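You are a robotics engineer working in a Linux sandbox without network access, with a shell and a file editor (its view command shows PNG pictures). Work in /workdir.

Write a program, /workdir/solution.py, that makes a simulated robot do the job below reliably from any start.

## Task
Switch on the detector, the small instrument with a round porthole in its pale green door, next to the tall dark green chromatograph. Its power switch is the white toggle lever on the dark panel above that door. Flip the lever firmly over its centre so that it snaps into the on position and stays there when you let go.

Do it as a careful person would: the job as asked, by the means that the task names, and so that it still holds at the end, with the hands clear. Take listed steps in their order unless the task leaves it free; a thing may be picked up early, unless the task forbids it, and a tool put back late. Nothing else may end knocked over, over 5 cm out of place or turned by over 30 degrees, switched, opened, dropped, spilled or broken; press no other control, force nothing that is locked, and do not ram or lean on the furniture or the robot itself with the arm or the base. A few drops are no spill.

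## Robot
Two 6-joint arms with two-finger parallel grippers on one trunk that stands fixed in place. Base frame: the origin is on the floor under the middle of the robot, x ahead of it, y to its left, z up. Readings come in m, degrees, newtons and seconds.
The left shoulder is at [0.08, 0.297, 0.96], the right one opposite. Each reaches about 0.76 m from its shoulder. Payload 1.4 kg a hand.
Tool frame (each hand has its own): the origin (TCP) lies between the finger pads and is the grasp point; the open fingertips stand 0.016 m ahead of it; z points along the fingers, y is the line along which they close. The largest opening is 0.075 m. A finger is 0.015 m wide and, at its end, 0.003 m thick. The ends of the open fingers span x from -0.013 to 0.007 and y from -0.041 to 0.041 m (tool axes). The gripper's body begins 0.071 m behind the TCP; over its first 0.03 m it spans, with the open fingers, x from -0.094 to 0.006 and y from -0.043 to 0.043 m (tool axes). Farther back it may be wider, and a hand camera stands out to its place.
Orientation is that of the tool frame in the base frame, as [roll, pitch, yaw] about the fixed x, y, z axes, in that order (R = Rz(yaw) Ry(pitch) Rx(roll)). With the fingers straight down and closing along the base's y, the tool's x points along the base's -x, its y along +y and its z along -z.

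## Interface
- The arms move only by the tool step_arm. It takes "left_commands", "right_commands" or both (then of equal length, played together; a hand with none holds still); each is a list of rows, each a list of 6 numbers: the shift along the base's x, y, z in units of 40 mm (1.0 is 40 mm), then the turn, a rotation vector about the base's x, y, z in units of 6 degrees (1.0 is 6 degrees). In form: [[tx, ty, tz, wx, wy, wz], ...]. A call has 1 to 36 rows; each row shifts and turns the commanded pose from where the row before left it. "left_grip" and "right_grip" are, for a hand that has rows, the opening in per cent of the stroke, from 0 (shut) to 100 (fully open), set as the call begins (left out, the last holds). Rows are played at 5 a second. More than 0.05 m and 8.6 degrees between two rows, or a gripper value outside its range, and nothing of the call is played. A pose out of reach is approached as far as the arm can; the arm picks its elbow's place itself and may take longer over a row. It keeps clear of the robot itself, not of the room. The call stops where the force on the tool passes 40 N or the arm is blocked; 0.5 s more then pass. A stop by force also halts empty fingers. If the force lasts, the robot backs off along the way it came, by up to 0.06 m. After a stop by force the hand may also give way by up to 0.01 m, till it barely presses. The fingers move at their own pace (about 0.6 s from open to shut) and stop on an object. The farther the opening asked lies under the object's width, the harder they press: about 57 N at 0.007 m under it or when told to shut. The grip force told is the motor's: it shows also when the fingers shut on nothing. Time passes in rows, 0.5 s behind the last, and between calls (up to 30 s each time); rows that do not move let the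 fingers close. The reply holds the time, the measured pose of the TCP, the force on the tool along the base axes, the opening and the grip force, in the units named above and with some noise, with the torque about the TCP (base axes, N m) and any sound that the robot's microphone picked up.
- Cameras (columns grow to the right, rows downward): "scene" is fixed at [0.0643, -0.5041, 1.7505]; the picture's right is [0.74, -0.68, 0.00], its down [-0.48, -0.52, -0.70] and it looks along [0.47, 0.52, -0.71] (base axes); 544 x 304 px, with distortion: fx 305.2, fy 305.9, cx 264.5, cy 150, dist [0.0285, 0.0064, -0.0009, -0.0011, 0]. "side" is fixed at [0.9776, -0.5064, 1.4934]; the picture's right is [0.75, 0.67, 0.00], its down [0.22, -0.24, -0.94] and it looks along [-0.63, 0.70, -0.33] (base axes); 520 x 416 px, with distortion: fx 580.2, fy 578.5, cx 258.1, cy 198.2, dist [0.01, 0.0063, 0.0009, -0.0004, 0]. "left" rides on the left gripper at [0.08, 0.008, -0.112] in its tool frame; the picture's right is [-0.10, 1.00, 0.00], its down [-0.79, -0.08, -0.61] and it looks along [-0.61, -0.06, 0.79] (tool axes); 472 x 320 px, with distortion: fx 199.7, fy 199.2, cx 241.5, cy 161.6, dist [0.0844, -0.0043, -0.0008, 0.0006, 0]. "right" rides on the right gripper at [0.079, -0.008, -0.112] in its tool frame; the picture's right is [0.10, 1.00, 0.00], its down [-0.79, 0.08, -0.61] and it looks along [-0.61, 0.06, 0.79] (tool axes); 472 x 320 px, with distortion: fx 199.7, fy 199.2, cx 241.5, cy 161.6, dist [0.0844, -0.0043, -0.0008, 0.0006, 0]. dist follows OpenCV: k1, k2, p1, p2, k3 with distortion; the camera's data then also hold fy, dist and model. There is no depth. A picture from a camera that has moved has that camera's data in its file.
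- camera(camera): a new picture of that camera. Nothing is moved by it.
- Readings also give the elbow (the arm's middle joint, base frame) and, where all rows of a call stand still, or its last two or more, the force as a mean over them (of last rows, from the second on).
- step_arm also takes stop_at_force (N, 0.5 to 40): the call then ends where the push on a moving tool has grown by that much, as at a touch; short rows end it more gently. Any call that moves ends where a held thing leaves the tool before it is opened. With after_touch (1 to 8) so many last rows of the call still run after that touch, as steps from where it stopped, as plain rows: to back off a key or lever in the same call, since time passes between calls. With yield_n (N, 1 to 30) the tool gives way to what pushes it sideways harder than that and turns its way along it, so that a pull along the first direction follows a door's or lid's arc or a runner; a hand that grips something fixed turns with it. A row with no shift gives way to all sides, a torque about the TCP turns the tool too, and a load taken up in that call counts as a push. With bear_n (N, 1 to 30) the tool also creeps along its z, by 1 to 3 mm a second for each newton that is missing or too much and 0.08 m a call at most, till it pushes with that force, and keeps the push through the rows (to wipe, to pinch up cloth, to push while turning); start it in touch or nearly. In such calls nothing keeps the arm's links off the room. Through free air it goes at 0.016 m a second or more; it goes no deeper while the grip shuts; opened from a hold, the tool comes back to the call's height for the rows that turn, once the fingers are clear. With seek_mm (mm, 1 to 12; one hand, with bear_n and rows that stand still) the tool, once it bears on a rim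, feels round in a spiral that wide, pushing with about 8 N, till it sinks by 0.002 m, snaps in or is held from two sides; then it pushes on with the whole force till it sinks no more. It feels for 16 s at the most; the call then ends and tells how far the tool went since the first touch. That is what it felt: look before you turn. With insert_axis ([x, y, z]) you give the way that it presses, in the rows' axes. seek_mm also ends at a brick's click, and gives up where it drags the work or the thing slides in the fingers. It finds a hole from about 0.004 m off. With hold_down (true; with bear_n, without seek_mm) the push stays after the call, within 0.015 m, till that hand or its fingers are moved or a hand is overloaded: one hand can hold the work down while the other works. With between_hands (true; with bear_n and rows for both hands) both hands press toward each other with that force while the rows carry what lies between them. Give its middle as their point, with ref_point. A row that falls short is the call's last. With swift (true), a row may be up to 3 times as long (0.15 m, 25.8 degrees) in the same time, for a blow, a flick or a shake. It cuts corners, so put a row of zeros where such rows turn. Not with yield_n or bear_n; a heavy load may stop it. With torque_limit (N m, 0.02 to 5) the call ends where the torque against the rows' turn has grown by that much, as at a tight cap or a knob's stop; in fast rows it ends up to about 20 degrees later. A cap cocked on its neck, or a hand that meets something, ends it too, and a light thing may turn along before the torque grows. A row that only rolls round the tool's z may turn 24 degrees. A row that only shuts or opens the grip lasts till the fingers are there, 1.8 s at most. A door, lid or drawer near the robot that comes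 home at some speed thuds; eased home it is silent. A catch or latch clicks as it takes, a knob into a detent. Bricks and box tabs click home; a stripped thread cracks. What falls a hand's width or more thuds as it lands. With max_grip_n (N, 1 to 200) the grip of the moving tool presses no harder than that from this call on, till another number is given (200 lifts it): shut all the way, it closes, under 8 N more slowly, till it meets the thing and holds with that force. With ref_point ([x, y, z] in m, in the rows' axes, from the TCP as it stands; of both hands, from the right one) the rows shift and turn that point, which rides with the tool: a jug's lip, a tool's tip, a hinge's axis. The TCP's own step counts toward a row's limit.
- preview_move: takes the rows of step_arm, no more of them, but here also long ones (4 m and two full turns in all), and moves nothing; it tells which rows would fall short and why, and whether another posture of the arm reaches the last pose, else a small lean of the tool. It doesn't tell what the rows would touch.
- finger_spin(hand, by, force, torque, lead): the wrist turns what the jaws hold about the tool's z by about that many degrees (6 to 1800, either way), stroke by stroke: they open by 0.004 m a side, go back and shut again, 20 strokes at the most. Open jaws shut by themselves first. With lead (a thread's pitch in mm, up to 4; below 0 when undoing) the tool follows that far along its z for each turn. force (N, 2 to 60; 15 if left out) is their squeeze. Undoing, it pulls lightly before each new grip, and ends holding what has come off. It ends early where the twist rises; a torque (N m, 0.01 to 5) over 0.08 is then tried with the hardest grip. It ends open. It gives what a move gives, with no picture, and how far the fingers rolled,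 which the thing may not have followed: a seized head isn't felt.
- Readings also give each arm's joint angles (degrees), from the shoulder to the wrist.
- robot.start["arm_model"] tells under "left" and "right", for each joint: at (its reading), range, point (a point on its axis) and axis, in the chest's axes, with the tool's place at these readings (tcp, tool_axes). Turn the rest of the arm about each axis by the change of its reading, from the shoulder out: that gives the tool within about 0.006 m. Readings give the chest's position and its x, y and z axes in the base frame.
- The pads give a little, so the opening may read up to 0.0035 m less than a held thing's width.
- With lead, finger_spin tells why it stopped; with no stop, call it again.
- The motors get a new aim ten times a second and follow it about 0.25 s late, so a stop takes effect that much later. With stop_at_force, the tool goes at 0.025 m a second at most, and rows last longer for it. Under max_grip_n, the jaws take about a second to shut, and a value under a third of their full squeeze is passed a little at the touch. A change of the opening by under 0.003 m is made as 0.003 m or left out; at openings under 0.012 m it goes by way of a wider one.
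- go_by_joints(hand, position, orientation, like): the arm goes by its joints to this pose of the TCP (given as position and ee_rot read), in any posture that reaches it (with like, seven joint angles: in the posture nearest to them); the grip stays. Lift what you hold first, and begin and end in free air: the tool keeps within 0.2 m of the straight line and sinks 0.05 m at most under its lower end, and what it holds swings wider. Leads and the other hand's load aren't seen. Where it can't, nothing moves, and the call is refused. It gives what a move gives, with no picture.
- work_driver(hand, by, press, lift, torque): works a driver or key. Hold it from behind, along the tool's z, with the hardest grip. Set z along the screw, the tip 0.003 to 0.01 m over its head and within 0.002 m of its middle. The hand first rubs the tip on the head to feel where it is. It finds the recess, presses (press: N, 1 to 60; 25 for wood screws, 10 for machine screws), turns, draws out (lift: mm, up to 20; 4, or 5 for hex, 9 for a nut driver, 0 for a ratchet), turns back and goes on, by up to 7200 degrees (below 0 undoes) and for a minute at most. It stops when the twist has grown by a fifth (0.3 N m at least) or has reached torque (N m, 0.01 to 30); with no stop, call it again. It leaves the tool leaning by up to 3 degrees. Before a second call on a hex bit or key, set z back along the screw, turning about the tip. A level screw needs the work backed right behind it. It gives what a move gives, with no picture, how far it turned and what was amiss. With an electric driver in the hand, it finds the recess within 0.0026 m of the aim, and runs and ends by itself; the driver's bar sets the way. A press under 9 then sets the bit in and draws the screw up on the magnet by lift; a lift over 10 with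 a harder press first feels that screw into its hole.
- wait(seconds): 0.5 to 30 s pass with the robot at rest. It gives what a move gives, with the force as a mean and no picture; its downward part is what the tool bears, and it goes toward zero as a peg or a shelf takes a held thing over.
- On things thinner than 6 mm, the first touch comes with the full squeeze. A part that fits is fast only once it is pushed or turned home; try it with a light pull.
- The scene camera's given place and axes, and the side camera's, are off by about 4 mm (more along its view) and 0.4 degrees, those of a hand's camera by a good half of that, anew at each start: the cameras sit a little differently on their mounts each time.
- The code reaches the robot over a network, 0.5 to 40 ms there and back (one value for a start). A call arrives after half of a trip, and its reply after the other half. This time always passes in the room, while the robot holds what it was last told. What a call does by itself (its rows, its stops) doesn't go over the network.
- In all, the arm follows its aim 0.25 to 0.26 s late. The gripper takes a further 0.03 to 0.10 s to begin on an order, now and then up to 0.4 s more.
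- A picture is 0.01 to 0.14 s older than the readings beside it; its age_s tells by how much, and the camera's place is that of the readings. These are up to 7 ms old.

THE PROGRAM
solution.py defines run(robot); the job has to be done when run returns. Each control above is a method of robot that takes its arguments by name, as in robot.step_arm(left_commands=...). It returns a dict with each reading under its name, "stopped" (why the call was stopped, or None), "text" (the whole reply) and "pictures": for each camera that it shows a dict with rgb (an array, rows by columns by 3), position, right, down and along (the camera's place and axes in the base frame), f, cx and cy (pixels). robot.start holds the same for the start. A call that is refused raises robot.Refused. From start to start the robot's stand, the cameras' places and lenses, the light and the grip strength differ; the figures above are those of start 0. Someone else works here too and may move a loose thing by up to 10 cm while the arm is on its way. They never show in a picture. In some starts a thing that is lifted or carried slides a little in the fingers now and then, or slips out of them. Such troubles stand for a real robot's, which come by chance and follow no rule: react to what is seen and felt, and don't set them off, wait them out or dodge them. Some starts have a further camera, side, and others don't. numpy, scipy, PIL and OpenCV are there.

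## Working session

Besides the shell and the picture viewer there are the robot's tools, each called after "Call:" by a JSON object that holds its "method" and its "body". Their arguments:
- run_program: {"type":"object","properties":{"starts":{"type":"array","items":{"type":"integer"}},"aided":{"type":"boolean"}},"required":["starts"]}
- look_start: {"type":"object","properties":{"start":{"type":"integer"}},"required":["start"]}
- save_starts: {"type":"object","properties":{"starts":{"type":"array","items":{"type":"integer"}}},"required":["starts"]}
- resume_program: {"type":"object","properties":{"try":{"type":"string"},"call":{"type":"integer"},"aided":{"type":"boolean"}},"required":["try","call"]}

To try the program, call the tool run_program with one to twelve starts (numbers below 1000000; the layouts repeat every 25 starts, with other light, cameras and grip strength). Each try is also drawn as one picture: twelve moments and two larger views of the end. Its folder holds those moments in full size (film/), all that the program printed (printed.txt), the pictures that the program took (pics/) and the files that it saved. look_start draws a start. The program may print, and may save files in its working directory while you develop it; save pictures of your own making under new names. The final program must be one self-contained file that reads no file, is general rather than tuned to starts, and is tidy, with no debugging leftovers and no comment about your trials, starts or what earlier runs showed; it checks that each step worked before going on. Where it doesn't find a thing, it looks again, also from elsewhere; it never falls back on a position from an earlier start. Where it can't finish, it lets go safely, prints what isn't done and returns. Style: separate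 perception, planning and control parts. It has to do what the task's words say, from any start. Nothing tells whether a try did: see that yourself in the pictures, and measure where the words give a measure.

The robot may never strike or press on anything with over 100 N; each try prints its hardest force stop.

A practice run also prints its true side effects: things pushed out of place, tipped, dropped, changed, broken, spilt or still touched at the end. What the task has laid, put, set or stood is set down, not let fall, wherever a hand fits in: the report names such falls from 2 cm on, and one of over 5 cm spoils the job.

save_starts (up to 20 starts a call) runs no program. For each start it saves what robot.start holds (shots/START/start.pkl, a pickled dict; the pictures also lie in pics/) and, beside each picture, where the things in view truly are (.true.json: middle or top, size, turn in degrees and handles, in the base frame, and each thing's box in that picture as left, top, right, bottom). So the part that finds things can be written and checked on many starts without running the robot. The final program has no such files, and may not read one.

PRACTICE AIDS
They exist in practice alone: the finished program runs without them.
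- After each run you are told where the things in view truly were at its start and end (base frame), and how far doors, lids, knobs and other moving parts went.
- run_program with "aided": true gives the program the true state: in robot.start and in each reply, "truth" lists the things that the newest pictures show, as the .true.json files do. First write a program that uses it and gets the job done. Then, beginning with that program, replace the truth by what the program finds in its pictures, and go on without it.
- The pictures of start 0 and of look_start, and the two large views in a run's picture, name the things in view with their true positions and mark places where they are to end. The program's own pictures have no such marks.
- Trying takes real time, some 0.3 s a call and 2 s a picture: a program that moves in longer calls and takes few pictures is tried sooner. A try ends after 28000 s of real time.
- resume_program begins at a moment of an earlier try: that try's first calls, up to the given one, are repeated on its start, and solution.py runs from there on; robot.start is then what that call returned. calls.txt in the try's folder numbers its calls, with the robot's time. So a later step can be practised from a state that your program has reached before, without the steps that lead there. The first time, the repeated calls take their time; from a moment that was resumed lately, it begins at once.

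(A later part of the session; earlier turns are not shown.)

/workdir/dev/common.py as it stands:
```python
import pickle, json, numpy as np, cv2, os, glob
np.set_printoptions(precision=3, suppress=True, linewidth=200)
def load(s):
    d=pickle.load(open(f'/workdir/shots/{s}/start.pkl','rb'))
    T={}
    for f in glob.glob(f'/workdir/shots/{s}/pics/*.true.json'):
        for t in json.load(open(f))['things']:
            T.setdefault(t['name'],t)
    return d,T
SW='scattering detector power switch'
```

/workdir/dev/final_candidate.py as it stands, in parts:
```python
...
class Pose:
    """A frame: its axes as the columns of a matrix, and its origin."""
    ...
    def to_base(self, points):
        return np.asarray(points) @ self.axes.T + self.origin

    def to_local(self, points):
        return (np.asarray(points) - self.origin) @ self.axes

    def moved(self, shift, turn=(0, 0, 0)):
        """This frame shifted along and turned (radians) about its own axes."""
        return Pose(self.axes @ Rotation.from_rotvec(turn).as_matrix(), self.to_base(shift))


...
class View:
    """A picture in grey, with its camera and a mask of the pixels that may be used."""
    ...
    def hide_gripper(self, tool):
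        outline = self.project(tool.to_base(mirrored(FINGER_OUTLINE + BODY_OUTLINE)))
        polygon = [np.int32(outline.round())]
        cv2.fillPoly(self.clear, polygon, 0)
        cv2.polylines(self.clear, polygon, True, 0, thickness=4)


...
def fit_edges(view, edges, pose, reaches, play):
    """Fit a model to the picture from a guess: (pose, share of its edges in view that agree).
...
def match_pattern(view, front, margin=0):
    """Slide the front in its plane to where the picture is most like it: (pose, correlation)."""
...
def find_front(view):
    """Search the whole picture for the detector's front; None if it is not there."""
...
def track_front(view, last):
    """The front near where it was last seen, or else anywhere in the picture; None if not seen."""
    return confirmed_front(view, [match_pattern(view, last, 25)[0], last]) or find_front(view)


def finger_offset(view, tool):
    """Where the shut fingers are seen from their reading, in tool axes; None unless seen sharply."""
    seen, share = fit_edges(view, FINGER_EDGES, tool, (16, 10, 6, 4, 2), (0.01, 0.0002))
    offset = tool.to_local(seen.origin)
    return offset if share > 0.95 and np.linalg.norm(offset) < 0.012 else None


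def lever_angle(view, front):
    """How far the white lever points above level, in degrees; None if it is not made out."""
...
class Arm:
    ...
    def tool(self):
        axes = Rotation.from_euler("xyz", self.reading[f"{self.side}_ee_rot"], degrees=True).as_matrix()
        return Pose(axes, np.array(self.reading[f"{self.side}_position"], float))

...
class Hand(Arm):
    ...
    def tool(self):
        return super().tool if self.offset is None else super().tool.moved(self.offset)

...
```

View /workdir/dev/final_m.png

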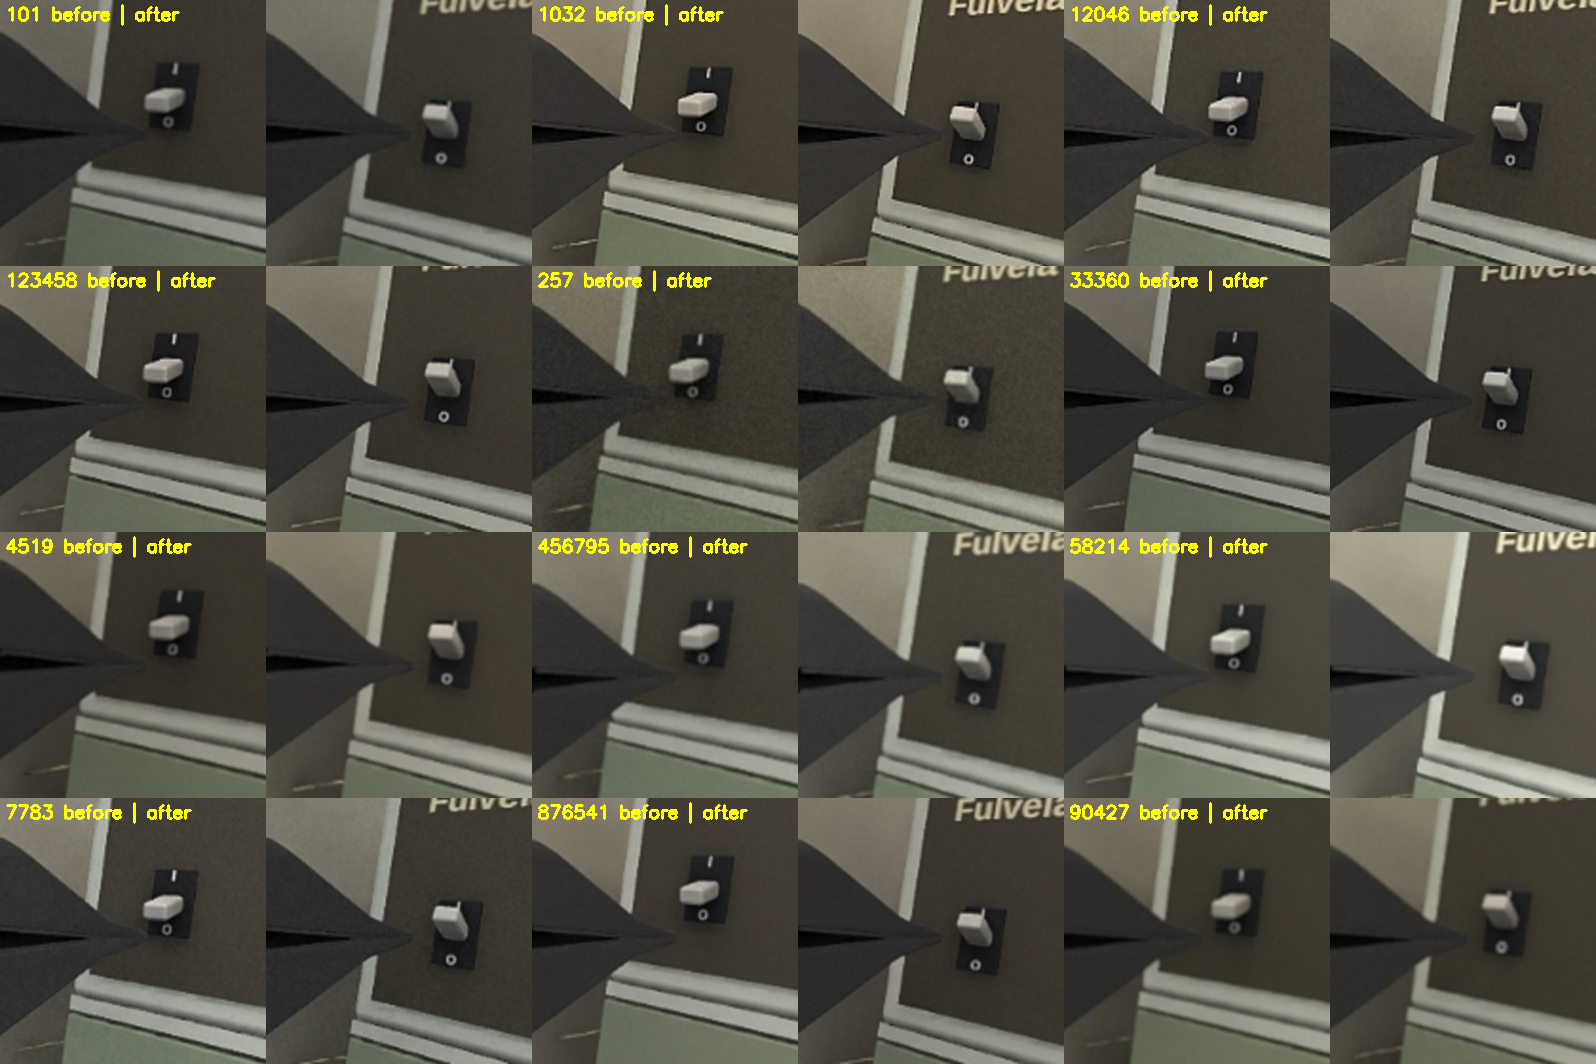

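Call:
{"method": "run_program", "body": {"starts": [2000,31403,64006,150009,999912,7304,20513,300005,610011,44415,720022,85524]}}

```text
start 2000: the program ran to its end; ended at 38 s after 24 calls; force stops 0; side effects: none; picture: runs/012_start2000/film.png
truly, at the start (base frame, m): scattering detector power switch middle [0.691, 0.026, 1.181], turned to -0.0 degrees (shut 0.0, open 36.0); pump door middle [0.337, 0.387, 1.008], turned to 0.0 degrees (shut 0.0, open 110.0); autosampler door middle [0.353, 0.368, 1.256], turned to 0.0 degrees (shut 0.0, open 110.0); chromatograph power switch middle [0.248, 0.469, 0.885], turned to 36.0 degrees (shut 0.0, open 36.0); column oven door middle [0.53, 0.194, 1.225], turned to 0.0 degrees (shut 0.0, open 95.0); chromatograph drain hose middle [0.426, 0.175, 0.636]; detector drain hose middle [0.546, 0.127, 0.706]
truly, at the end (base frame, m): scattering detector power switch middle [0.691, 0.026, 1.189], turned to 36.0 degrees (shut 0.0, open 36.0); pump door middle [0.337, 0.387, 1.008], turned to 0.0 degrees (shut 0.0, open 110.0); autosampler door middle [0.353, 0.368, 1.256], turned to 0.0 degrees (shut 0.0, open 110.0); scattering detector heat key middle [0.782, -0.052, 1.18], slid to -0.0 (shut 0.0, open 0.002); scattering detector gas key middle [0.818, -0.087, 1.18], slid to -0.0 (shut 0.0, open 0.002); column oven door middle [0.53, 0.194, 1.225], turned to 0.0 degrees (shut 0.0, open 95.0); chromatograph power switch middle [0.248, 0.469, 0.885], turned to 36.0 degrees (shut 0.0, open 36.0); scattering detector zero key middle [0.853, -0.123, 1.18], slid to -0.0 (shut 0.0, open 0.002); scattering detector door middle [0.784, -0.036, 0.985], turned to 0.0 degrees (shut 0.0, open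 100.0); ultraviolet detector door middle [0.337, 0.387, 1.464], turned to 0.0 degrees (shut 0.0, open 110.0)
truly, parts that move: scattering detector power switch turns from 0 (shut) to 36 (open) degrees: -0 at the start, -0 to 36 on the way, 36 at the end; pump door turns from 0 (shut) to 110 (open) degrees: 0 at the start, 0 to 0 on the way, 0 at the end; autosampler door turns from 0 (shut) to 110 (open) degrees: 0 at the start, 0 to 0 on the way, 0 at the end; chromatograph power switch turns from 0 (shut) to 36 (open) degrees: 36 at the start, 36 to 36 on the way, 36 at the end; column oven door turns from 0 (shut) to 95 (open) degrees: 0 at the start, 0 to 0 on the way, 0 at the end; ultraviolet detector door turns from 0 (shut) to 110 (open) degrees: 0 at the start, 0 to 0 on the way, 0 at the end; scattering detector heat key slides from 0 (shut) to 2 (open) mm: -0 at the start, -0 to -0 on the way, -0 at the end; scattering detector gas key slides from 0 (shut) to 2 (open) mm: -0 at the start, -0 to -0 on the way, -0 at the end
The detector is switched on.

start 31403: the program ran to its end; ended at 38 s after 24 calls; force stops 0; side effects: none; picture: runs/012_start31403/film.png
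truly, at the start (base frame, m): scattering detector power switch middle [0.691, 0.026, 1.181], turned to -0.0 degrees (shut 0.0, open 36.0); pump door middle [0.337, 0.387, 1.008], turned to 0.0 degrees (shut 0.0, open 110.0); autosampler door middle [0.353, 0.368, 1.256], turned to 0.0 degrees (shut 0.0, open 110.0); column oven door middle [0.53, 0.194, 1.225], turned to 0.0 degrees (shut 0.0, open 95.0); column oven inlet clamp middle [0.562, 0.231, 1.323], slid to 0.0605 (shut 0.0, open 0.06); chromatograph drain hose middle [0.426, 0.175, 0.636]; detector drain hose middle [0.546, 0.127, 0.706]
truly, at the end (base frame, m): scattering detector power switch middle [0.691, 0.026, 1.189], turned to 36.0 degrees (shut 0.0, open 36.0); pump door middle [0.337, 0.387, 1.008], turned to 0.0 degrees (shut 0.0, open 110.0); autosampler door middle [0.353, 0.368, 1.256], turned to 0.0 degrees (shut 0.0, open 110.0); scattering detector heat key middle [0.782, -0.052, 1.18], slid to -0.0 (shut 0.0, open 0.002); scattering detector gas key middle [0.818, -0.087, 1.18], slid to -0.0 (shut 0.0, open 0.002); column oven door middle [0.53, 0.194, 1.225], turned to 0.0 degrees (shut 0.0, open 95.0); scattering detector door middle [0.784, -0.036, 0.985], turned to 0.0 degrees (shut 0.0, open 100.0); scattering detector zero key middle [0.853, -0.123, 1.18], slid to -0.0 (shut 0.0, open 0.002); column oven inlet clamp middle [0.562, 0.231, 1.323], slid to 0.0605 (shut 0.0, open 0.06); ultraviolet detector door middle [0.337, 0.387, 1.464], turned to 0.0 degrees (shut 0.0, open 110.0)
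truly, parts that move: scattering detector power switch turns from 0 (shut) to 36 (open) degrees: -0 at the start, -0 to 36 on the way, 36 at the end; pump door turns from 0 (shut) to 110 (open) degrees: 0 at the start, 0 to 0 on the way, 0 at the end; autosampler door turns from 0 (shut) to 110 (open) degrees: 0 at the start, 0 to 0 on the way, 0 at the end; column oven door turns from 0 (shut) to 95 (open) degrees: 0 at the start, 0 to 0 on the way, 0 at the end; column oven inlet clamp slides from 0 (shut) to 60 (open) mm: 60.5 at the start, 60.5 to 60.5 on the way, 60.5 at the end; ultraviolet detector door turns from 0 (shut) to 110 (open) degrees: 0 at the start, 0 to 0 on the way, 0 at the end; scattering detector heat key slides from 0 (shut) to 2 (open) mm: -0 at the start, -0 to -0 on the way, -0 at the end; scattering detector gas key slides from 0 (shut) to 2 (open) mm: -0 at the start, -0 to -0 on the way, -0 at the end
The detector is switched on.

start 64006: the program ran to its end; ended at 38 s after 24 calls; force stops 0; side effects: none; picture: runs/012_start64006/film.png
truly, at the start (base frame, m): scattering detector power switch middle [0.691, 0.026, 1.181], turned to -0.0 degrees (shut 0.0, open 36.0); pump door middle [0.337, 0.387, 1.008], turned to 0.0 degrees (shut 0.0, open 110.0); autosampler door middle [0.353, 0.368, 1.256], turned to 0.0 degrees (shut 0.0, open 110.0); column oven door middle [0.53, 0.194, 1.225], turned to 0.0 degrees (shut 0.0, open 95.0); chromatograph drain hose middle [0.426, 0.175, 0.636]; detector drain hose middle [0.546, 0.127, 0.706]
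truly, at the end (base frame, m): scattering detector power switch middle [0.691, 0.026, 1.189], turned to 36.0 degrees (shut 0.0, open 36.0); pump door middle [0.337, 0.387, 1.008], turned to 0.0 degrees (shut 0.0, open 110.0); autosampler door middle [0.353, 0.368, 1.256], turned to 0.0 degrees (shut 0.0, open 110.0); scattering detector heat key middle [0.782, -0.052, 1.18], slid to -0.0 (shut 0.0, open 0.002); scattering detector gas key middle [0.818, -0.087, 1.18], slid to -0.0 (shut 0.0, open 0.002); column oven door middle [0.53, 0.194, 1.225], turned to 0.0 degrees (shut 0.0, open 95.0); scattering detector door middle [0.784, -0.036, 0.985], turned to 0.0 degrees (shut 0.0, open 100.0); scattering detector zero key middle [0.853, -0.123, 1.18], slid to -0.0 (shut 0.0, open 0.002); ultraviolet detector door middle [0.337, 0.387, 1.464], turned to 0.0 degrees (shut 0.0, open 110.0)
truly, parts that move: scattering detector power switch turns from 0 (shut) to 36 (open) degrees: -0 at the start, -0 to 36 on the way, 36 at the end; pump door turns from 0 (shut) to 110 (open) degrees: 0 at the start, 0 to 0 on the way, 0 at the end; autosampler door turns from 0 (shut) to 110 (open) degrees: 0 at the start, 0 to 0 on the way, 0 at the end; column oven door turns from 0 (shut) to 95 (open) degrees: 0 at the start, 0 to 0 on the way, 0 at the end; ultraviolet detector door turns from 0 (shut) to 110 (open) degrees: 0 at the start, 0 to 0 on the way, 0 at the end; scattering detector heat key slides from 0 (shut) to 2 (open) mm: -0 at the start, -0 to -0 on the way, -0 at the end; scattering detector door turns from 0 (shut) to 100 (open) degrees: 0 at the start, 0 to 0 on the way, 0 at the end; scattering detector gas key slides from 0 (shut) to 2 (open) mm: -0 at the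 start, -0 to -0 on the way, -0 at the end
The detector is switched on.

start 150009: the program ran to its end; ended at 38 s after 24 calls; force stops 0; side effects: none; picture: runs/012_start150009/film.png
truly, at the start (base frame, m): scattering detector power switch middle [0.691, 0.026, 1.181], turned to -0.0 degrees (shut 0.0, open 36.0); pump door middle [0.337, 0.387, 1.008], turned to 0.0 degrees (shut 0.0, open 110.0); autosampler door middle [0.353, 0.368, 1.256], turned to 0.0 degrees (shut 0.0, open 110.0); chromatograph power switch middle [0.248, 0.469, 0.885], turned to 36.0 degrees (shut 0.0, open 36.0); column oven door middle [0.53, 0.194, 1.225], turned to 0.0 degrees (shut 0.0, open 95.0); chromatograph drain hose middle [0.426, 0.175, 0.636]; detector drain hose middle [0.546, 0.127, 0.706]
truly, at the end (base frame, m): scattering detector power switch middle [0.691, 0.026, 1.189], turned to 36.0 degrees (shut 0.0, open 36.0); pump door middle [0.337, 0.387, 1.008], turned to 0.0 degrees (shut 0.0, open 110.0); autosampler door middle [0.353, 0.368, 1.256], turned to 0.0 degrees (shut 0.0, open 110.0); scattering detector heat key middle [0.782, -0.052, 1.18], slid to -0.0 (shut 0.0, open 0.002); scattering detector gas key middle [0.818, -0.087, 1.18], slid to -0.0 (shut 0.0, open 0.002); column oven door middle [0.53, 0.194, 1.225], turned to 0.0 degrees (shut 0.0, open 95.0); chromatograph power switch middle [0.248, 0.469, 0.885], turned to 36.0 degrees (shut 0.0, open 36.0); scattering detector door middle [0.784, -0.036, 0.985], turned to 0.0 degrees (shut 0.0, open 100.0); scattering detector zero key middle [0.853, -0.123, 1.18], slid to -0.0 (shut 0.0, open 0.002); ultraviolet detector door middle [0.337, 0.387, 1.464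], turned to 0.0 degrees (shut 0.0, open 110.0)
truly, parts that move: scattering detector power switch turns from 0 (shut) to 36 (open) degrees: -0 at the start, -0 to 36 on the way, 36 at the end; pump door turns from 0 (shut) to 110 (open) degrees: 0 at the start, 0 to 0 on the way, 0 at the end; autosampler door turns from 0 (shut) to 110 (open) degrees: 0 at the start, 0 to 0 on the way, 0 at the end; chromatograph power switch turns from 0 (shut) to 36 (open) degrees: 36 at the start, 36 to 36 on the way, 36 at the end; column oven door turns from 0 (shut) to 95 (open) degrees: 0 at the start, 0 to 0 on the way, 0 at the end; ultraviolet detector door turns from 0 (shut) to 110 (open) degrees: 0 at the start, 0 to 0 on the way, 0 at the end; scattering detector heat key slides from 0 (shut) to 2 (open) mm: -0 at the start, -0 to -0 on the way, -0 at the end; scattering detector gas key slides from 0 (shut) to 2 (open) mm: -0 at the start, -0 to -0 on the way, -0 at the end
The detector is switched on.

start 999912: the program ran to its end; ended at 41 s after 26 calls; force stops 0; side effects: none; picture: runs/012_start999912/film.png
truly, at the start (base frame, m): scattering detector power switch middle [0.691, 0.026, 1.181], turned to -0.0 degrees (shut 0.0, open 36.0); pump door middle [0.337, 0.387, 1.008], turned to 0.0 degrees (shut 0.0, open 110.0); autosampler door middle [0.353, 0.368, 1.256], turned to 0.0 degrees (shut 0.0, open 110.0); column oven door middle [0.53, 0.194, 1.225], turned to 0.0 degrees (shut 0.0, open 95.0); chromatograph drain hose middle [0.426, 0.175, 0.636]; detector drain hose middle [0.546, 0.127, 0.706]
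truly, at the end (base frame, m): scattering detector power switch middle [0.691, 0.026, 1.189], turned to 36.0 degrees (shut 0.0, open 36.0); pump door middle [0.337, 0.387, 1.008], turned to 0.0 degrees (shut 0.0, open 110.0); autosampler door middle [0.353, 0.368, 1.256], turned to 0.0 degrees (shut 0.0, open 110.0); scattering detector heat key middle [0.782, -0.052, 1.18], slid to -0.0 (shut 0.0, open 0.002); scattering detector gas key middle [0.818, -0.087, 1.18], slid to -0.0 (shut 0.0, open 0.002); column oven door middle [0.53, 0.194, 1.225], turned to 0.0 degrees (shut 0.0, open 95.0); scattering detector door middle [0.784, -0.036, 0.985], turned to 0.0 degrees (shut 0.0, open 100.0); scattering detector zero key middle [0.853, -0.123, 1.18], slid to -0.0 (shut 0.0, open 0.002); ultraviolet detector door middle [0.337, 0.387, 1.464], turned to 0.0 degrees (shut 0.0, open 110.0)
truly, parts that move: scattering detector power switch turns from 0 (shut) to 36 (open) degrees: -0 at the start, -0 to 36 on the way, 36 at the end; pump door turns from 0 (shut) to 110 (open) degrees: 0 at the start, 0 to 0 on the way, 0 at the end; autosampler door turns from 0 (shut) to 110 (open) degrees: 0 at the start, 0 to 0 on the way, 0 at the end; column oven door turns from 0 (shut) to 95 (open) degrees: 0 at the start, 0 to 0 on the way, 0 at the end; ultraviolet detector door turns from 0 (shut) to 110 (open) degrees: 0 at the start, 0 to 0 on the way, 0 at the end; scattering detector heat key slides from 0 (shut) to 2 (open) mm: -0 at the start, -0 to -0 on the way, -0 at the end; scattering detector door turns from 0 (shut) to 100 (open) degrees: 0 at the start, 0 to 0 on the way, 0 at the end; scattering detector gas key slides from 0 (shut) to 2 (open) mm: -0 at the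 start, -0 to -0 on the way, -0 at the end
The detector is switched on.

start 7304: the program ran to its end; ended at 39 s after 24 calls; force stops 0; side effects: none; picture: runs/012_start7304/film.png
truly, at the start (base frame, m): scattering detector power switch middle [0.62, 0.097, 1.181], turned to -0.0 degrees (shut 0.0, open 36.0); chromatograph drain hose middle [0.356, 0.246, 0.636]; detector drain hose middle [0.476, 0.197, 0.706]; pump door middle [0.266, 0.458, 1.008], turned to 0.0 degrees (shut 0.0, open 110.0); instrument bench fourth drawer middle [0.558, 0.356, 0.692], slid to 0.0 (shut 0.0, open 0.38); column oven door middle [0.459, 0.264, 1.225], turned to 0.0 degrees (shut 0.0, open 95.0); autosampler door middle [0.283, 0.439, 1.256], turned to 0.0 degrees (shut 0.0, open 110.0)
truly, at the end (base frame, m): scattering detector power switch middle [0.62, 0.097, 1.189], turned to 36.0 degrees (shut 0.0, open 36.0); pump door middle [0.266, 0.458, 1.008], turned to 0.0 degrees (shut 0.0, open 110.0); scattering detector heat key middle [0.712, 0.019, 1.18], slid to -0.0 (shut 0.0, open 0.002); chromatograph drain hose middle [0.356, 0.246, 0.636]; detector drain hose middle [0.476, 0.197, 0.706]; scattering detector gas key middle [0.747, -0.017, 1.18], slid to -0.0 (shut 0.0, open 0.002); scattering detector door middle [0.713, 0.035, 0.985], turned to 0.0 degrees (shut 0.0, open 100.0); scattering detector zero key middle [0.782, -0.052, 1.18], slid to -0.0 (shut 0.0, open 0.002); column oven door middle [0.459, 0.264, 1.225], turned to 0.0 degrees (shut 0.0, open 95.0); instrument bench fourth drawer middle [0.558, 0.356, 0.692], slid to 0.0 (shut 0.0, open 0.38); autosampler door middle [0.283, 0.439, 1.256], turned to 0.0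 degrees (shut 0.0, open 110.0)
truly, parts that move: scattering detector power switch turns from 0 (shut) to 36 (open) degrees: -0 at the start, -0 to 36 on the way, 36 at the end; pump door turns from 0 (shut) to 110 (open) degrees: 0 at the start, 0 to 0 on the way, 0 at the end; instrument bench fourth drawer slides from 0 (shut) to 380 (open) mm: 0 at the start, 0 to 0 on the way, 0 at the end; column oven door turns from 0 (shut) to 95 (open) degrees: 0 at the start, 0 to 0 on the way, 0 at the end; autosampler door turns from 0 (shut) to 110 (open) degrees: 0 at the start, 0 to 0 on the way, 0 at the end; scattering detector gas key slides from 0 (shut) to 2 (open) mm: -0 at the start, -0 to -0 on the way, -0 at the end; scattering detector heat key slides from 0 (shut) to 2 (open) mm: -0 at the start, -0 to -0 on the way, -0 at the end; scattering detector zero key slides from 0 (shut) to 2 (open) mm: -0 at the start, -0 to -0 on the way, -0 at the end
The detector is switched on.

start 20513: the program ran to its end; ended at 38 s after 24 calls; force stops 0; side effects: none; picture: runs/012_start20513/film.png
truly, at the start (base frame, m): scattering detector power switch middle [0.62, 0.097, 1.181], turned to -0.0 degrees (shut 0.0, open 36.0); pump door middle [0.266, 0.458, 1.008], turned to 0.0 degrees (shut 0.0, open 110.0); column oven door middle [0.459, 0.264, 1.225], turned to 0.0 degrees (shut 0.0, open 95.0); autosampler door middle [0.283, 0.439, 1.256], turned to 0.0 degrees (shut 0.0, open 110.0); chromatograph power switch middle [0.177, 0.539, 0.885], turned to 36.0 degrees (shut 0.0, open 36.0); detector drain hose middle [0.476, 0.197, 0.706]; chromatograph drain hose middle [0.356, 0.246, 0.636]; instrument bench fourth drawer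 middle [0.558, 0.356, 0.692], slid to 0.0 (shut 0.0, open 0.38)
truly, at the end (base frame, m): scattering detector power switch middle [0.62, 0.097, 1.189], turned to 36.0 degrees (shut 0.0, open 36.0); column oven door middle [0.459, 0.264, 1.225], turned to 0.0 degrees (shut 0.0, open 95.0); pump door middle [0.266, 0.458, 1.008], turned to 0.0 degrees (shut 0.0, open 110.0); scattering detector heat key middle [0.712, 0.019, 1.18], slid to -0.0 (shut 0.0, open 0.002); autosampler door middle [0.283, 0.439, 1.256], turned to 0.0 degrees (shut 0.0, open 110.0); scattering detector gas key middle [0.747, -0.017, 1.18], slid to -0.0 (shut 0.0, open 0.002); scattering detector zero key middle [0.782, -0.052, 1.18], slid to -0.0 (shut 0.0, open 0.002); scattering detector door middle [0.713, 0.035, 0.985], turned to 0.0 degrees (shut 0.0, open 100.0); chromatograph power switch middle [0.177, 0.539, 0.885], turned to 36.0 degrees (shut 0.0, open 36.0); detector drain hose middle [0.476, 0.197, 0.706]
truly, parts that move: scattering detector power switch turns from 0 (shut) to 36 (open) degrees: -0 at the start, -0 to 36 on the way, 36 at the end; pump door turns from 0 (shut) to 110 (open) degrees: 0 at the start, 0 to 0 on the way, 0 at the end; column oven door turns from 0 (shut) to 95 (open) degrees: 0 at the start, 0 to 0 on the way, 0 at the end; autosampler door turns from 0 (shut) to 110 (open) degrees: 0 at the start, 0 to 0 on the way, 0 at the end; chromatograph power switch turns from 0 (shut) to 36 (open) degrees: 36 at the start, 36 to 36 on the way, 36 at the end; instrument bench fourth drawer slides from 0 (shut) to 380 (open) mm: 0 at the start, 0 to 0 on the way, 0 at the end; scattering detector heat key slides from 0 (shut) to 2 (open) mm: -0 at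 the start, -0 to -0 on the way, -0 at the end; scattering detector gas key slides from 0 (shut) to 2 (open) mm: -0 at the start, -0 to -0 on the way, -0 at the end
The detector is switched on.

start 300005: the program ran to its end; ended at 38 s after 24 calls; force stops 0; side effects: none; picture: runs/012_start300005/film.png
truly, at the start (base frame, m): scattering detector power switch middle [0.656, 0.062, 1.181], turned to -0.0 degrees (shut 0.0, open 36.0); pump door middle [0.301, 0.422, 1.008], turned to 0.0 degrees (shut 0.0, open 110.0); autosampler door middle [0.318, 0.404, 1.256], turned to 0.0 degrees (shut 0.0, open 110.0); column oven door middle [0.495, 0.229, 1.225], turned to 0.0 degrees (shut 0.0, open 95.0); chromatograph power switch middle [0.213, 0.504, 0.885], turned to 36.0 degrees (shut 0.0, open 36.0); detector drain hose middle [0.511, 0.162, 0.706]; chromatograph drain hose middle [0.391, 0.211, 0.636]
truly, at the end (base frame, m): scattering detector power switch middle [0.656, 0.062, 1.189], turned to 36.0 degrees (shut 0.0, open 36.0); pump door middle [0.301, 0.422, 1.008], turned to 0.0 degrees (shut 0.0, open 110.0); autosampler door middle [0.318, 0.404, 1.256], turned to 0.0 degrees (shut 0.0, open 110.0); scattering detector heat key middle [0.747, -0.017, 1.18], slid to -0.0 (shut 0.0, open 0.002); column oven door middle [0.495, 0.229, 1.225], turned to 0.0 degrees (shut 0.0, open 95.0); scattering detector gas key middle [0.782, -0.052, 1.18], slid to -0.0 (shut 0.0, open 0.002); scattering detector door middle [0.748, -0.001, 0.985], turned to 0.0 degrees (shut 0.0, open 100.0); scattering detector zero key middle [0.818, -0.087, 1.18], slid to -0.0 (shut 0.0, open 0.002); chromatograph power switch middle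 [0.213, 0.504, 0.885], turned to 36.0 degrees (shut 0.0, open 36.0); ultraviolet detector door middle [0.301, 0.422, 1.464], turned to 0.0 degrees (shut 0.0, open 110.0)
truly, parts that move: scattering detector power switch turns from 0 (shut) to 36 (open) degrees: -0 at the start, -0 to 36 on the way, 36 at the end; pump door turns from 0 (shut) to 110 (open) degrees: 0 at the start, 0 to 0 on the way, 0 at the end; autosampler door turns from 0 (shut) to 110 (open) degrees: 0 at the start, 0 to 0 on the way, 0 at the end; column oven door turns from 0 (shut) to 95 (open) degrees: 0 at the start, 0 to 0 on the way, 0 at the end; chromatograph power switch turns from 0 (shut) to 36 (open) degrees: 36 at the start, 36 to 36 on the way, 36 at the end; ultraviolet detector door turns from 0 (shut) to 110 (open) degrees: 0 at the start, 0 to 0 on the way, 0 at the end; scattering detector heat key slides from 0 (shut) to 2 (open) mm: -0 at the start, -0 to -0 on the way, -0 at the end; scattering detector gas key slides from 0 (shut) to 2 (open) mm: -0 at the start, -0 to -0 on the way, -0 at the end
The detector is switched on.

start 610011: the program ran to its end; ended at 35 s after 22 calls; force stops 0; side effects: none; picture: runs/012_start610011/film.png
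truly, at the start (base frame, m): scattering detector power switch middle [0.656, 0.062, 1.181], turned to -0.0 degrees (shut 0.0, open 36.0); pump door middle [0.301, 0.422, 1.008], turned to 0.0 degrees (shut 0.0, open 110.0); autosampler door middle [0.318, 0.404, 1.256], turned to 0.0 degrees (shut 0.0, open 110.0); column oven door middle [0.495, 0.229, 1.225], turned to 0.0 degrees (shut 0.0, open 95.0); detector drain hose middle [0.511, 0.162, 0.706]; chromatograph drain hose middle [0.391, 0.211, 0.636]
truly, at the end (base frame, m): scattering detector power switch middle [0.656, 0.062, 1.189], turned to 36.0 degrees (shut 0.0, open 36.0); pump door middle [0.301, 0.422, 1.008], turned to 0.0 degrees (shut 0.0, open 110.0); autosampler door middle [0.318, 0.404, 1.256], turned to 0.0 degrees (shut 0.0, open 110.0); column oven door middle [0.495, 0.229, 1.225], turned to 0.0 degrees (shut 0.0, open 95.0); scattering detector heat key middle [0.747, -0.017, 1.18], slid to -0.0 (shut 0.0, open 0.002); scattering detector gas key middle [0.782, -0.052, 1.18], slid to -0.0 (shut 0.0, open 0.002); scattering detector door middle [0.748, -0.001, 0.985], turned to 0.0 degrees (shut 0.0, open 100.0); scattering detector zero key middle [0.818, -0.087, 1.18], slid to -0.0 (shut 0.0, open 0.002); ultraviolet detector door middle [0.301, 0.422, 1.464], turned to 0.0 degrees (shut 0.0, open 110.0)
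truly, parts that move: scattering detector power switch turns from 0 (shut) to 36 (open) degrees: -0 at the start, -0 to 36 on the way, 36 at the end; pump door turns from 0 (shut) to 110 (open) degrees: 0 at the start, 0 to 0 on the way, 0 at the end; autosampler door turns from 0 (shut) to 110 (open) degrees: 0 at the start, 0 to 0 on the way, 0 at the end; column oven door turns from 0 (shut) to 95 (open) degrees: 0 at the start, 0 to 0 on the way, 0 at the end; ultraviolet detector door turns from 0 (shut) to 110 (open) degrees: 0 at the start, 0 to 0 on the way, 0 at the end; scattering detector heat key slides from 0 (shut) to 2 (open) mm: -0 at the start, -0 to -0 on the way, -0 at the end; scattering detector gas key slides from 0 (shut) to 2 (open) mm: -0 at the start, -0 to -0 on the way, -0 at the end; scattering detector zero key slides from 0 (shut) to 2 (open) mm: -0 at the start, -0 to -0 on the way, -0 at the end
The detector is switched on.

start 44415: the program ran to its end; ended at 38 s after 24 calls; force stops 0; side effects: none; picture: runs/012_start44415/film.png
truly, at the start (base frame, m): scattering detector power switch middle [0.656, 0.062, 1.181], turned to -0.0 degrees (shut 0.0, open 36.0); pump door middle [0.301, 0.422, 1.008], turned to 0.0 degrees (shut 0.0, open 110.0); chromatograph drain hose middle [0.391, 0.211, 0.636]; detector drain hose middle [0.511, 0.162, 0.706]; instrument bench fourth drawer middle [0.593, 0.32, 0.692], slid to 0.0 (shut 0.0, open 0.38); column oven door middle [0.495, 0.229, 1.225], turned to 0.0 degrees (shut 0.0, open 95.0); autosampler door middle [0.318, 0.404, 1.256], turned to 0.0 degrees (shut 0.0, open 110.0); instrument bench third drawer middle [0.282, 0.632, 0.692], slid to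 0.0 (shut 0.0, open 0.38)
truly, at the end (base frame, m): scattering detector power switch middle [0.656, 0.062, 1.189], turned to 36.0 degrees (shut 0.0, open 36.0); pump door middle [0.301, 0.422, 1.008], turned to 0.0 degrees (shut 0.0, open 110.0); scattering detector heat key middle [0.747, -0.017, 1.18], slid to -0.0 (shut 0.0, open 0.002); chromatograph drain hose middle [0.391, 0.211, 0.636]; scattering detector gas key middle [0.782, -0.052, 1.18], slid to -0.0 (shut 0.0, open 0.002); scattering detector door middle [0.748, -0.001, 0.985], turned to 0.0 degrees (shut 0.0, open 100.0); detector drain hose middle [0.511, 0.162, 0.706]; scattering detector zero key middle [0.818, -0.087, 1.18], slid to -0.0 (shut 0.0, open 0.002); column oven door middle [0.495, 0.229, 1.225], turned to 0.0 degrees (shut 0.0, open 95.0); autosampler door middle [0.318, 0.404, 1.256], turned to 0.0 degrees (shut 0.0, open 110.0); instrument bench fourth drawer middle [0.593, 0.32, 0.692], slid to 0.0 (shut 0.0, open 0.38)
truly, parts that move: scattering detector power switch turns from 0 (shut) to 36 (open) degrees: -0 at the start, -0 to 36 on the way, 36 at the end; pump door turns from 0 (shut) to 110 (open) degrees: 0 at the start, 0 to 0 on the way, 0 at the end; instrument bench fourth drawer slides from 0 (shut) to 380 (open) mm: 0 at the start, 0 to 0 on the way, 0 at the end; column oven door turns from 0 (shut) to 95 (open) degrees: 0 at the start, 0 to 0 on the way, 0 at the end; autosampler door turns from 0 (shut) to 110 (open) degrees: 0 at the start, 0 to 0 on the way, 0 at the end; instrument bench third drawer slides from 0 (shut) to 380 (open) mm: 0 at the start, 0 to 0 on the way, 0 at the end; scattering detector heat key slides from 0 (shut) to 2 (open) mm: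 -0 at the start, -0 to -0 on the way, -0 at the end; scattering detector gas key slides from 0 (shut) to 2 (open) mm: -0 at the start, -0 to -0 on the way, -0 at the end
The detector is switched on.

start 720022: the program ran to its end; ended at 37 s after 24 calls; force stops 0; side effects: none; picture: runs/012_start720022/film.png
truly, at the start (base frame, m): scattering detector power switch middle [0.656, 0.062, 1.181], turned to -0.0 degrees (shut 0.0, open 36.0); pump door middle [0.301, 0.422, 1.008], turned to -0.0 degrees (shut 0.0, open 110.0); chromatograph drain hose middle [0.391, 0.211, 0.636]; detector drain hose middle [0.511, 0.162, 0.706]; instrument bench fourth drawer middle [0.593, 0.32, 0.692], slid to 0.0 (shut 0.0, open 0.38); column oven door middle [0.495, 0.229, 1.225], turned to 0.0 degrees (shut 0.0, open 95.0); autosampler door middle [0.318, 0.404, 1.256], turned to 0.0 degrees (shut 0.0, open 110.0); instrument bench third drawer middle [0.282, 0.632, 0.692], slid to 0.0 (shut 0.0, open 0.38)
truly, at the end (base frame, m): scattering detector power switch middle [0.656, 0.062, 1.189], turned to 36.0 degrees (shut 0.0, open 36.0); pump door middle [0.301, 0.422, 1.008], turned to -0.0 degrees (shut 0.0, open 110.0); scattering detector heat key middle [0.747, -0.017, 1.18], slid to -0.0 (shut 0.0, open 0.002); chromatograph drain hose middle [0.391, 0.211, 0.636]; scattering detector gas key middle [0.782, -0.052, 1.18], slid to -0.0 (shut 0.0, open 0.002); detector drain hose middle [0.511, 0.162, 0.706]; scattering detector zero key middle [0.818, -0.087, 1.18], slid to -0.0 (shut 0.0, open 0.002); scattering detector door middle [0.748, -0.001, 0.985], turned to 0.0 degrees (shut 0.0, open 100.0); column oven door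 middle [0.495, 0.229, 1.225], turned to 0.0 degrees (shut 0.0, open 95.0); autosampler door middle [0.318, 0.404, 1.256], turned to 0.0 degrees (shut 0.0, open 110.0); instrument bench fourth drawer middle [0.593, 0.32, 0.692], slid to 0.0 (shut 0.0, open 0.38)
truly, parts that move: scattering detector power switch turns from 0 (shut) to 36 (open) degrees: -0 at the start, -0 to 36 on the way, 36 at the end; pump door turns from 0 (shut) to 110 (open) degrees: -0 at the start, -0 to -0 on the way, -0 at the end; instrument bench fourth drawer slides from 0 (shut) to 380 (open) mm: 0 at the start, 0 to 0 on the way, 0 at the end; column oven door turns from 0 (shut) to 95 (open) degrees: 0 at the start, 0 to 0 on the way, 0 at the end; autosampler door turns from 0 (shut) to 110 (open) degrees: 0 at the start, 0 to 0 on the way, 0 at the end; instrument bench third drawer slides from 0 (shut) to 380 (open) mm: 0 at the start, 0 to 0 on the way, 0 at the end; scattering detector heat key slides from 0 (shut) to 2 (open) mm: -0 at the start, -0 to -0 on the way, -0 at the end; scattering detector gas key slides from 0 (shut) to 2 (open) mm: -0 at the start, -0 to -0 on the way, -0 at the end
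The detector is switched on.

start 85524: the program ran to its end; ended at 37 s after 24 calls; force stops 0; side effects: none; picture: runs/012_start85524/film.png
truly, at the start (base frame, m): scattering detector power switch middle [0.656, 0.062, 1.181], turned to -0.0 degrees (shut 0.0, open 36.0); pump door middle [0.301, 0.422, 1.008], turned to 0.0 degrees (shut 0.0, open 110.0); autosampler door middle [0.318, 0.404, 1.256], turned to 0.0 degrees (shut 0.0, open 110.0); column oven door middle [0.495, 0.229, 1.225], turned to 0.0 degrees (shut 0.0, open 95.0); detector drain hose middle [0.511, 0.162, 0.706]; chromatograph drain hose middle [0.391, 0.211, 0.636]
truly, at the end (base frame, m): scattering detector power switch middle [0.656, 0.062, 1.189], turned to 36.0 degrees (shut 0.0, open 36.0); pump door middle [0.301, 0.422, 1.008], turned to 0.0 degrees (shut 0.0, open 110.0); autosampler door middle [0.318, 0.404, 1.256], turned to 0.0 degrees (shut 0.0, open 110.0); column oven door middle [0.495, 0.229, 1.225], turned to 0.0 degrees (shut 0.0, open 95.0); scattering detector heat key middle [0.747, -0.017, 1.18], slid to -0.0 (shut 0.0, open 0.002); scattering detector gas key middle [0.782, -0.052, 1.18], slid to -0.0 (shut 0.0, open 0.002); scattering detector door middle [0.748, -0.001, 0.985], turned to 0.0 degrees (shut 0.0, open 100.0); scattering detector zero key middle [0.818, -0.087, 1.18], slid to -0.0 (shut 0.0, open 0.002); ultraviolet detector door middle [0.301, 0.422, 1.464], turned to 0.0 degrees (shut 0.0, open 110.0); detector drain hose middle [0.511, 0.162, 0.706]
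truly, parts that move: scattering detector power switch turns from 0 (shut) to 36 (open) degrees: -0 at the start, -0 to 36 on the way, 36 at the end; pump door turns from 0 (shut) to 110 (open) degrees: 0 at the start, 0 to 0 on the way, 0 at the end; autosampler door turns from 0 (shut) to 110 (open) degrees: 0 at the start, 0 to 0 on the way, 0 at the end; column oven door turns from 0 (shut) to 95 (open) degrees: 0 at the start, 0 to 0 on the way, 0 at the end; ultraviolet detector door turns from 0 (shut) to 110 (open) degrees: 0 at the start, 0 to 0 on the way, 0 at the end; scattering detector heat key slides from 0 (shut) to 2 (open) mm: -0 at the start, -0 to -0 on the way, -0 at the end; scattering detector gas key slides from 0 (shut) to 2 (open) mm: -0 at the start, -0 to -0 on the way, -0 at the end; scattering detector zero key slides from 0 (shut) to 2 (open) mm: -0 at the start, -0 to -0 on the way, -0 at the end
The detector is switched on.
```

```bash
cd /workdir/dev; cmp ../solution.py final_candidate.py && echo same; cat $(ls ../runs/012_start2000/pics/*_right.json | tail -1); echo; python3 - <<'E'
import sys; sys.path.insert(0,'/workdir')
from common import *
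import solution as S
from scipy.spatial.transform import Rotation
d,_=load(0)
def pic(f):
    j=json.load(open(f[:-4]+'.json')); j=dict(j); j['rgb']=cv2.imread(f)[...,::-1].copy(); return j
for r in sorted(glob.glob('/workdir/runs/01[12]_*')):
    fs=sorted(glob.glob(r+'/pics/*_right.png'))
    n=int(r.split('start')[1])
    p0=pic(fs[0]); v0=S.View(p0)
    # tool pose from the camera's pose, by the nominal mount
    t0=S.Pose(Rotation.from_euler('xyz',d['right_ee_rot'],degrees=True).as_matrix(),np.array(d['right_position']))
    c0=S.View(d['pictures']['right']).pose
    rel=S.Pose(c0.axes.T@t0.axes,c0.to_local(t0.origin))
    front=None; off=None; shares=[]; pats=[]; ang=[]; fsh=[]
    for f in fs[1:]:
        v=S.View(pic(f)); tool=S.Pose(v.pose.axes@rel.axes,v.pose.to_base(rel.origin))
        fsh.append(S.fit_edges(v,S.FINGER_EDGES,tool,(16,10,6,4,2),(0.01,0.0002))[1])
        if off is None: off=S.finger_offset(v,tool)
        v.hide_gripper(tool if off is None else tool.moved(off))
        fr=S.find_front(v) if front is None else S.track_front(v,front)
        if fr is None: ang.append('lost'); continue
        front=fr
        shares.append(S.fit_edges(v,S.FRONT_EDGES,front,(3,2),(0.03,0.1))[1]); pats.append(S.match_pattern(v,front)[1]); ang.append(S.lever_angle(v,front))
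    print(n,'share %.2f pattern %.2f'%(min(shares),min(pats)),'finger',np.round(fsh[1:5],2),None if off is None else np.round(off*1000,1),ang[2:])
E
```

```text
same
{"position": [0.6227, -0.1512, 1.165], "right": [0.0964, -0.02, -0.9951], "down": [-0.9667, 0.2361, -0.0983], "along": [0.2369, 0.9715, 0.0035], "f": 199.7, "cx": 241.5, "cy": 161.6, "fy": 199.2, "dist": [0.0844, -0.0043, -0.0008, 0.0006, 0], "model": "radial", "age_s": 0.117}
101 share 0.89 pattern 0.77 finger [0.87 0.98 0.96 0.93] [ 1.7 -1.3 -0.3] [-18, -18, -16, -16, -16, -14, 18, 20]
1032 share 0.90 pattern 0.80 finger [0.86 0.96 0.87 0.89] [ 1.  -0.9  1.2] [-18, -16, -18, -16, -16, -18, -16, 18, 18]
12046 share 0.92 pattern 0.77 finger [0.89 0.99 0.9  0.78] [1.  0.1 0.7] [-16, -16, -16, -16, -16, -6, 18, 20]
123458 share 0.90 pattern 0.79 finger [0.89 0.99 0.95 0.83] [ 1.4 -0.1 -1. ] [-18, -18, -16, -16, -16, -14, -8, 18, 18]
257 share 0.90 pattern 0.80 finger [0.88 0.99 0.86 0.84] [-4.  -1.5  2.7] [-18, -16, -16, -16, -16, -16, 18, 20]
33360 share 0.93 pattern 0.80 finger [0.88 1.   0.96 0.94] [-1.3 -1.   2.5] [-16, -16, -16, -16, -16, -14, 18, 18]
4519 share 0.92 pattern 0.80 finger [0.93 0.98 0.77 0.71] [ 2.1 -1.9  0.5] [-18, -16, -18, -16, -16, -16, 18, 18]
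456795 share 0.92 pattern 0.80 finger [0.9  0.98 0.79 0.63] [0.1 2.8 2.5] [-18, -16, -16, -16, -16, -16, -14, 18, 20]
58214 share 0.88 pattern 0.81 finger [0.9  0.98 0.83 0.75] [1.3 2.1 1.7] [-18, -16, -16, -16, -16, -14, 18, 18]
7783 share 0.91 pattern 0.79 finger [0.9  0.97 0.88 0.83] [2.4 0.7 0.2] [-18, -16, -16, -16, -16, -14, 18, 18]
876541 share 0.91 pattern 0.79 finger [0.93 0.99 0.83 0.78] [0.9 0.8 1.3] [-18, -18, -16, -16, -16, -10, 18, 18]
90427 share 0.90 pattern 0.80 finger [0.88 0.98 0.85 0.65] [-2.1  1.6  2.4] [-18, -16, -16, -16, -16, -16, 18, 20]
150009 share 0.93 pattern 0.79 finger [0.89 0.99 0.99 0.89] [-2.1 -0.2  3.2] [-18, -18, -16, -16, -16, -16, 18, 18]
2000 share 0.92 pattern 0.77 finger [0.91 1.   0.94 0.84] [-0.  -0.8  1. ] [-18, -18, -16, -16, -16, -2, 18, 18]
20513 share 0.91 pattern 0.83 finger [0.9  1.   0.97 0.89] [ 1.1 -0.4  0.5] [-18, -18, -16, -16, -16, 0, 18, 18]
300005 share 0.89 pattern 0.81 finger [0.91 0.98 0.9  0.74] [ 3.2  0.1 -1.9] [-18, -18, -16, -16, -16, -12, 18, 20]
31403 share 0.92 pattern 0.80 finger [0.91 0.96 0.93 0.88] [ 1.1 -1.6  1.1] [-16, -16, -16, -16, -16, -14, 18, 18]
44415 share 0.91 pattern 0.77 finger [0.91 0.98 0.97 0.86] [-0.3 -0.4 -1.1] [-18, -16, -16, -16, -16, -16, 18, 20]
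610011 share 0.93 pattern 0.80 finger [0.9  1.   0.86 0.75] [-2.3  0.6  4.4] [-18, -16, -16, -16, -16, 18, 20]
64006 share 0.92 pattern 0.79 finger [0.89 0.99 0.97 0.89] [ 0.8  1.3 -0.2] [-18, -16, -16, -16, -16, -14, 18, 20]
720022 share 0.90 pattern 0.77 finger [0.89 1.   0.9  0.78] [-1.1  1.6  1.5] [-18, -16, -16, -16, -16, 0, 18, 20]
7304 share 0.91 pattern 0.79 finger [0.91 0.98 0.81 0.75] [0.9 0.4 0.7] [-18, -16, -16, -16, -16, -12, 18, 20]
85524 share 0.92 pattern 0.79 finger [0.92 0.98 0.89 0.81] [-0.4  2.4  0.3] [-18, -16, -16, -16, -16, -8, 18, 20]
999912 share 0.90 pattern 0.82 finger [0.92 1.   0.94 0.8 ] [-4.9 -1.1  6.9] [-18, -16, -16, -16, -16, -14, -14, 18, 22]
```

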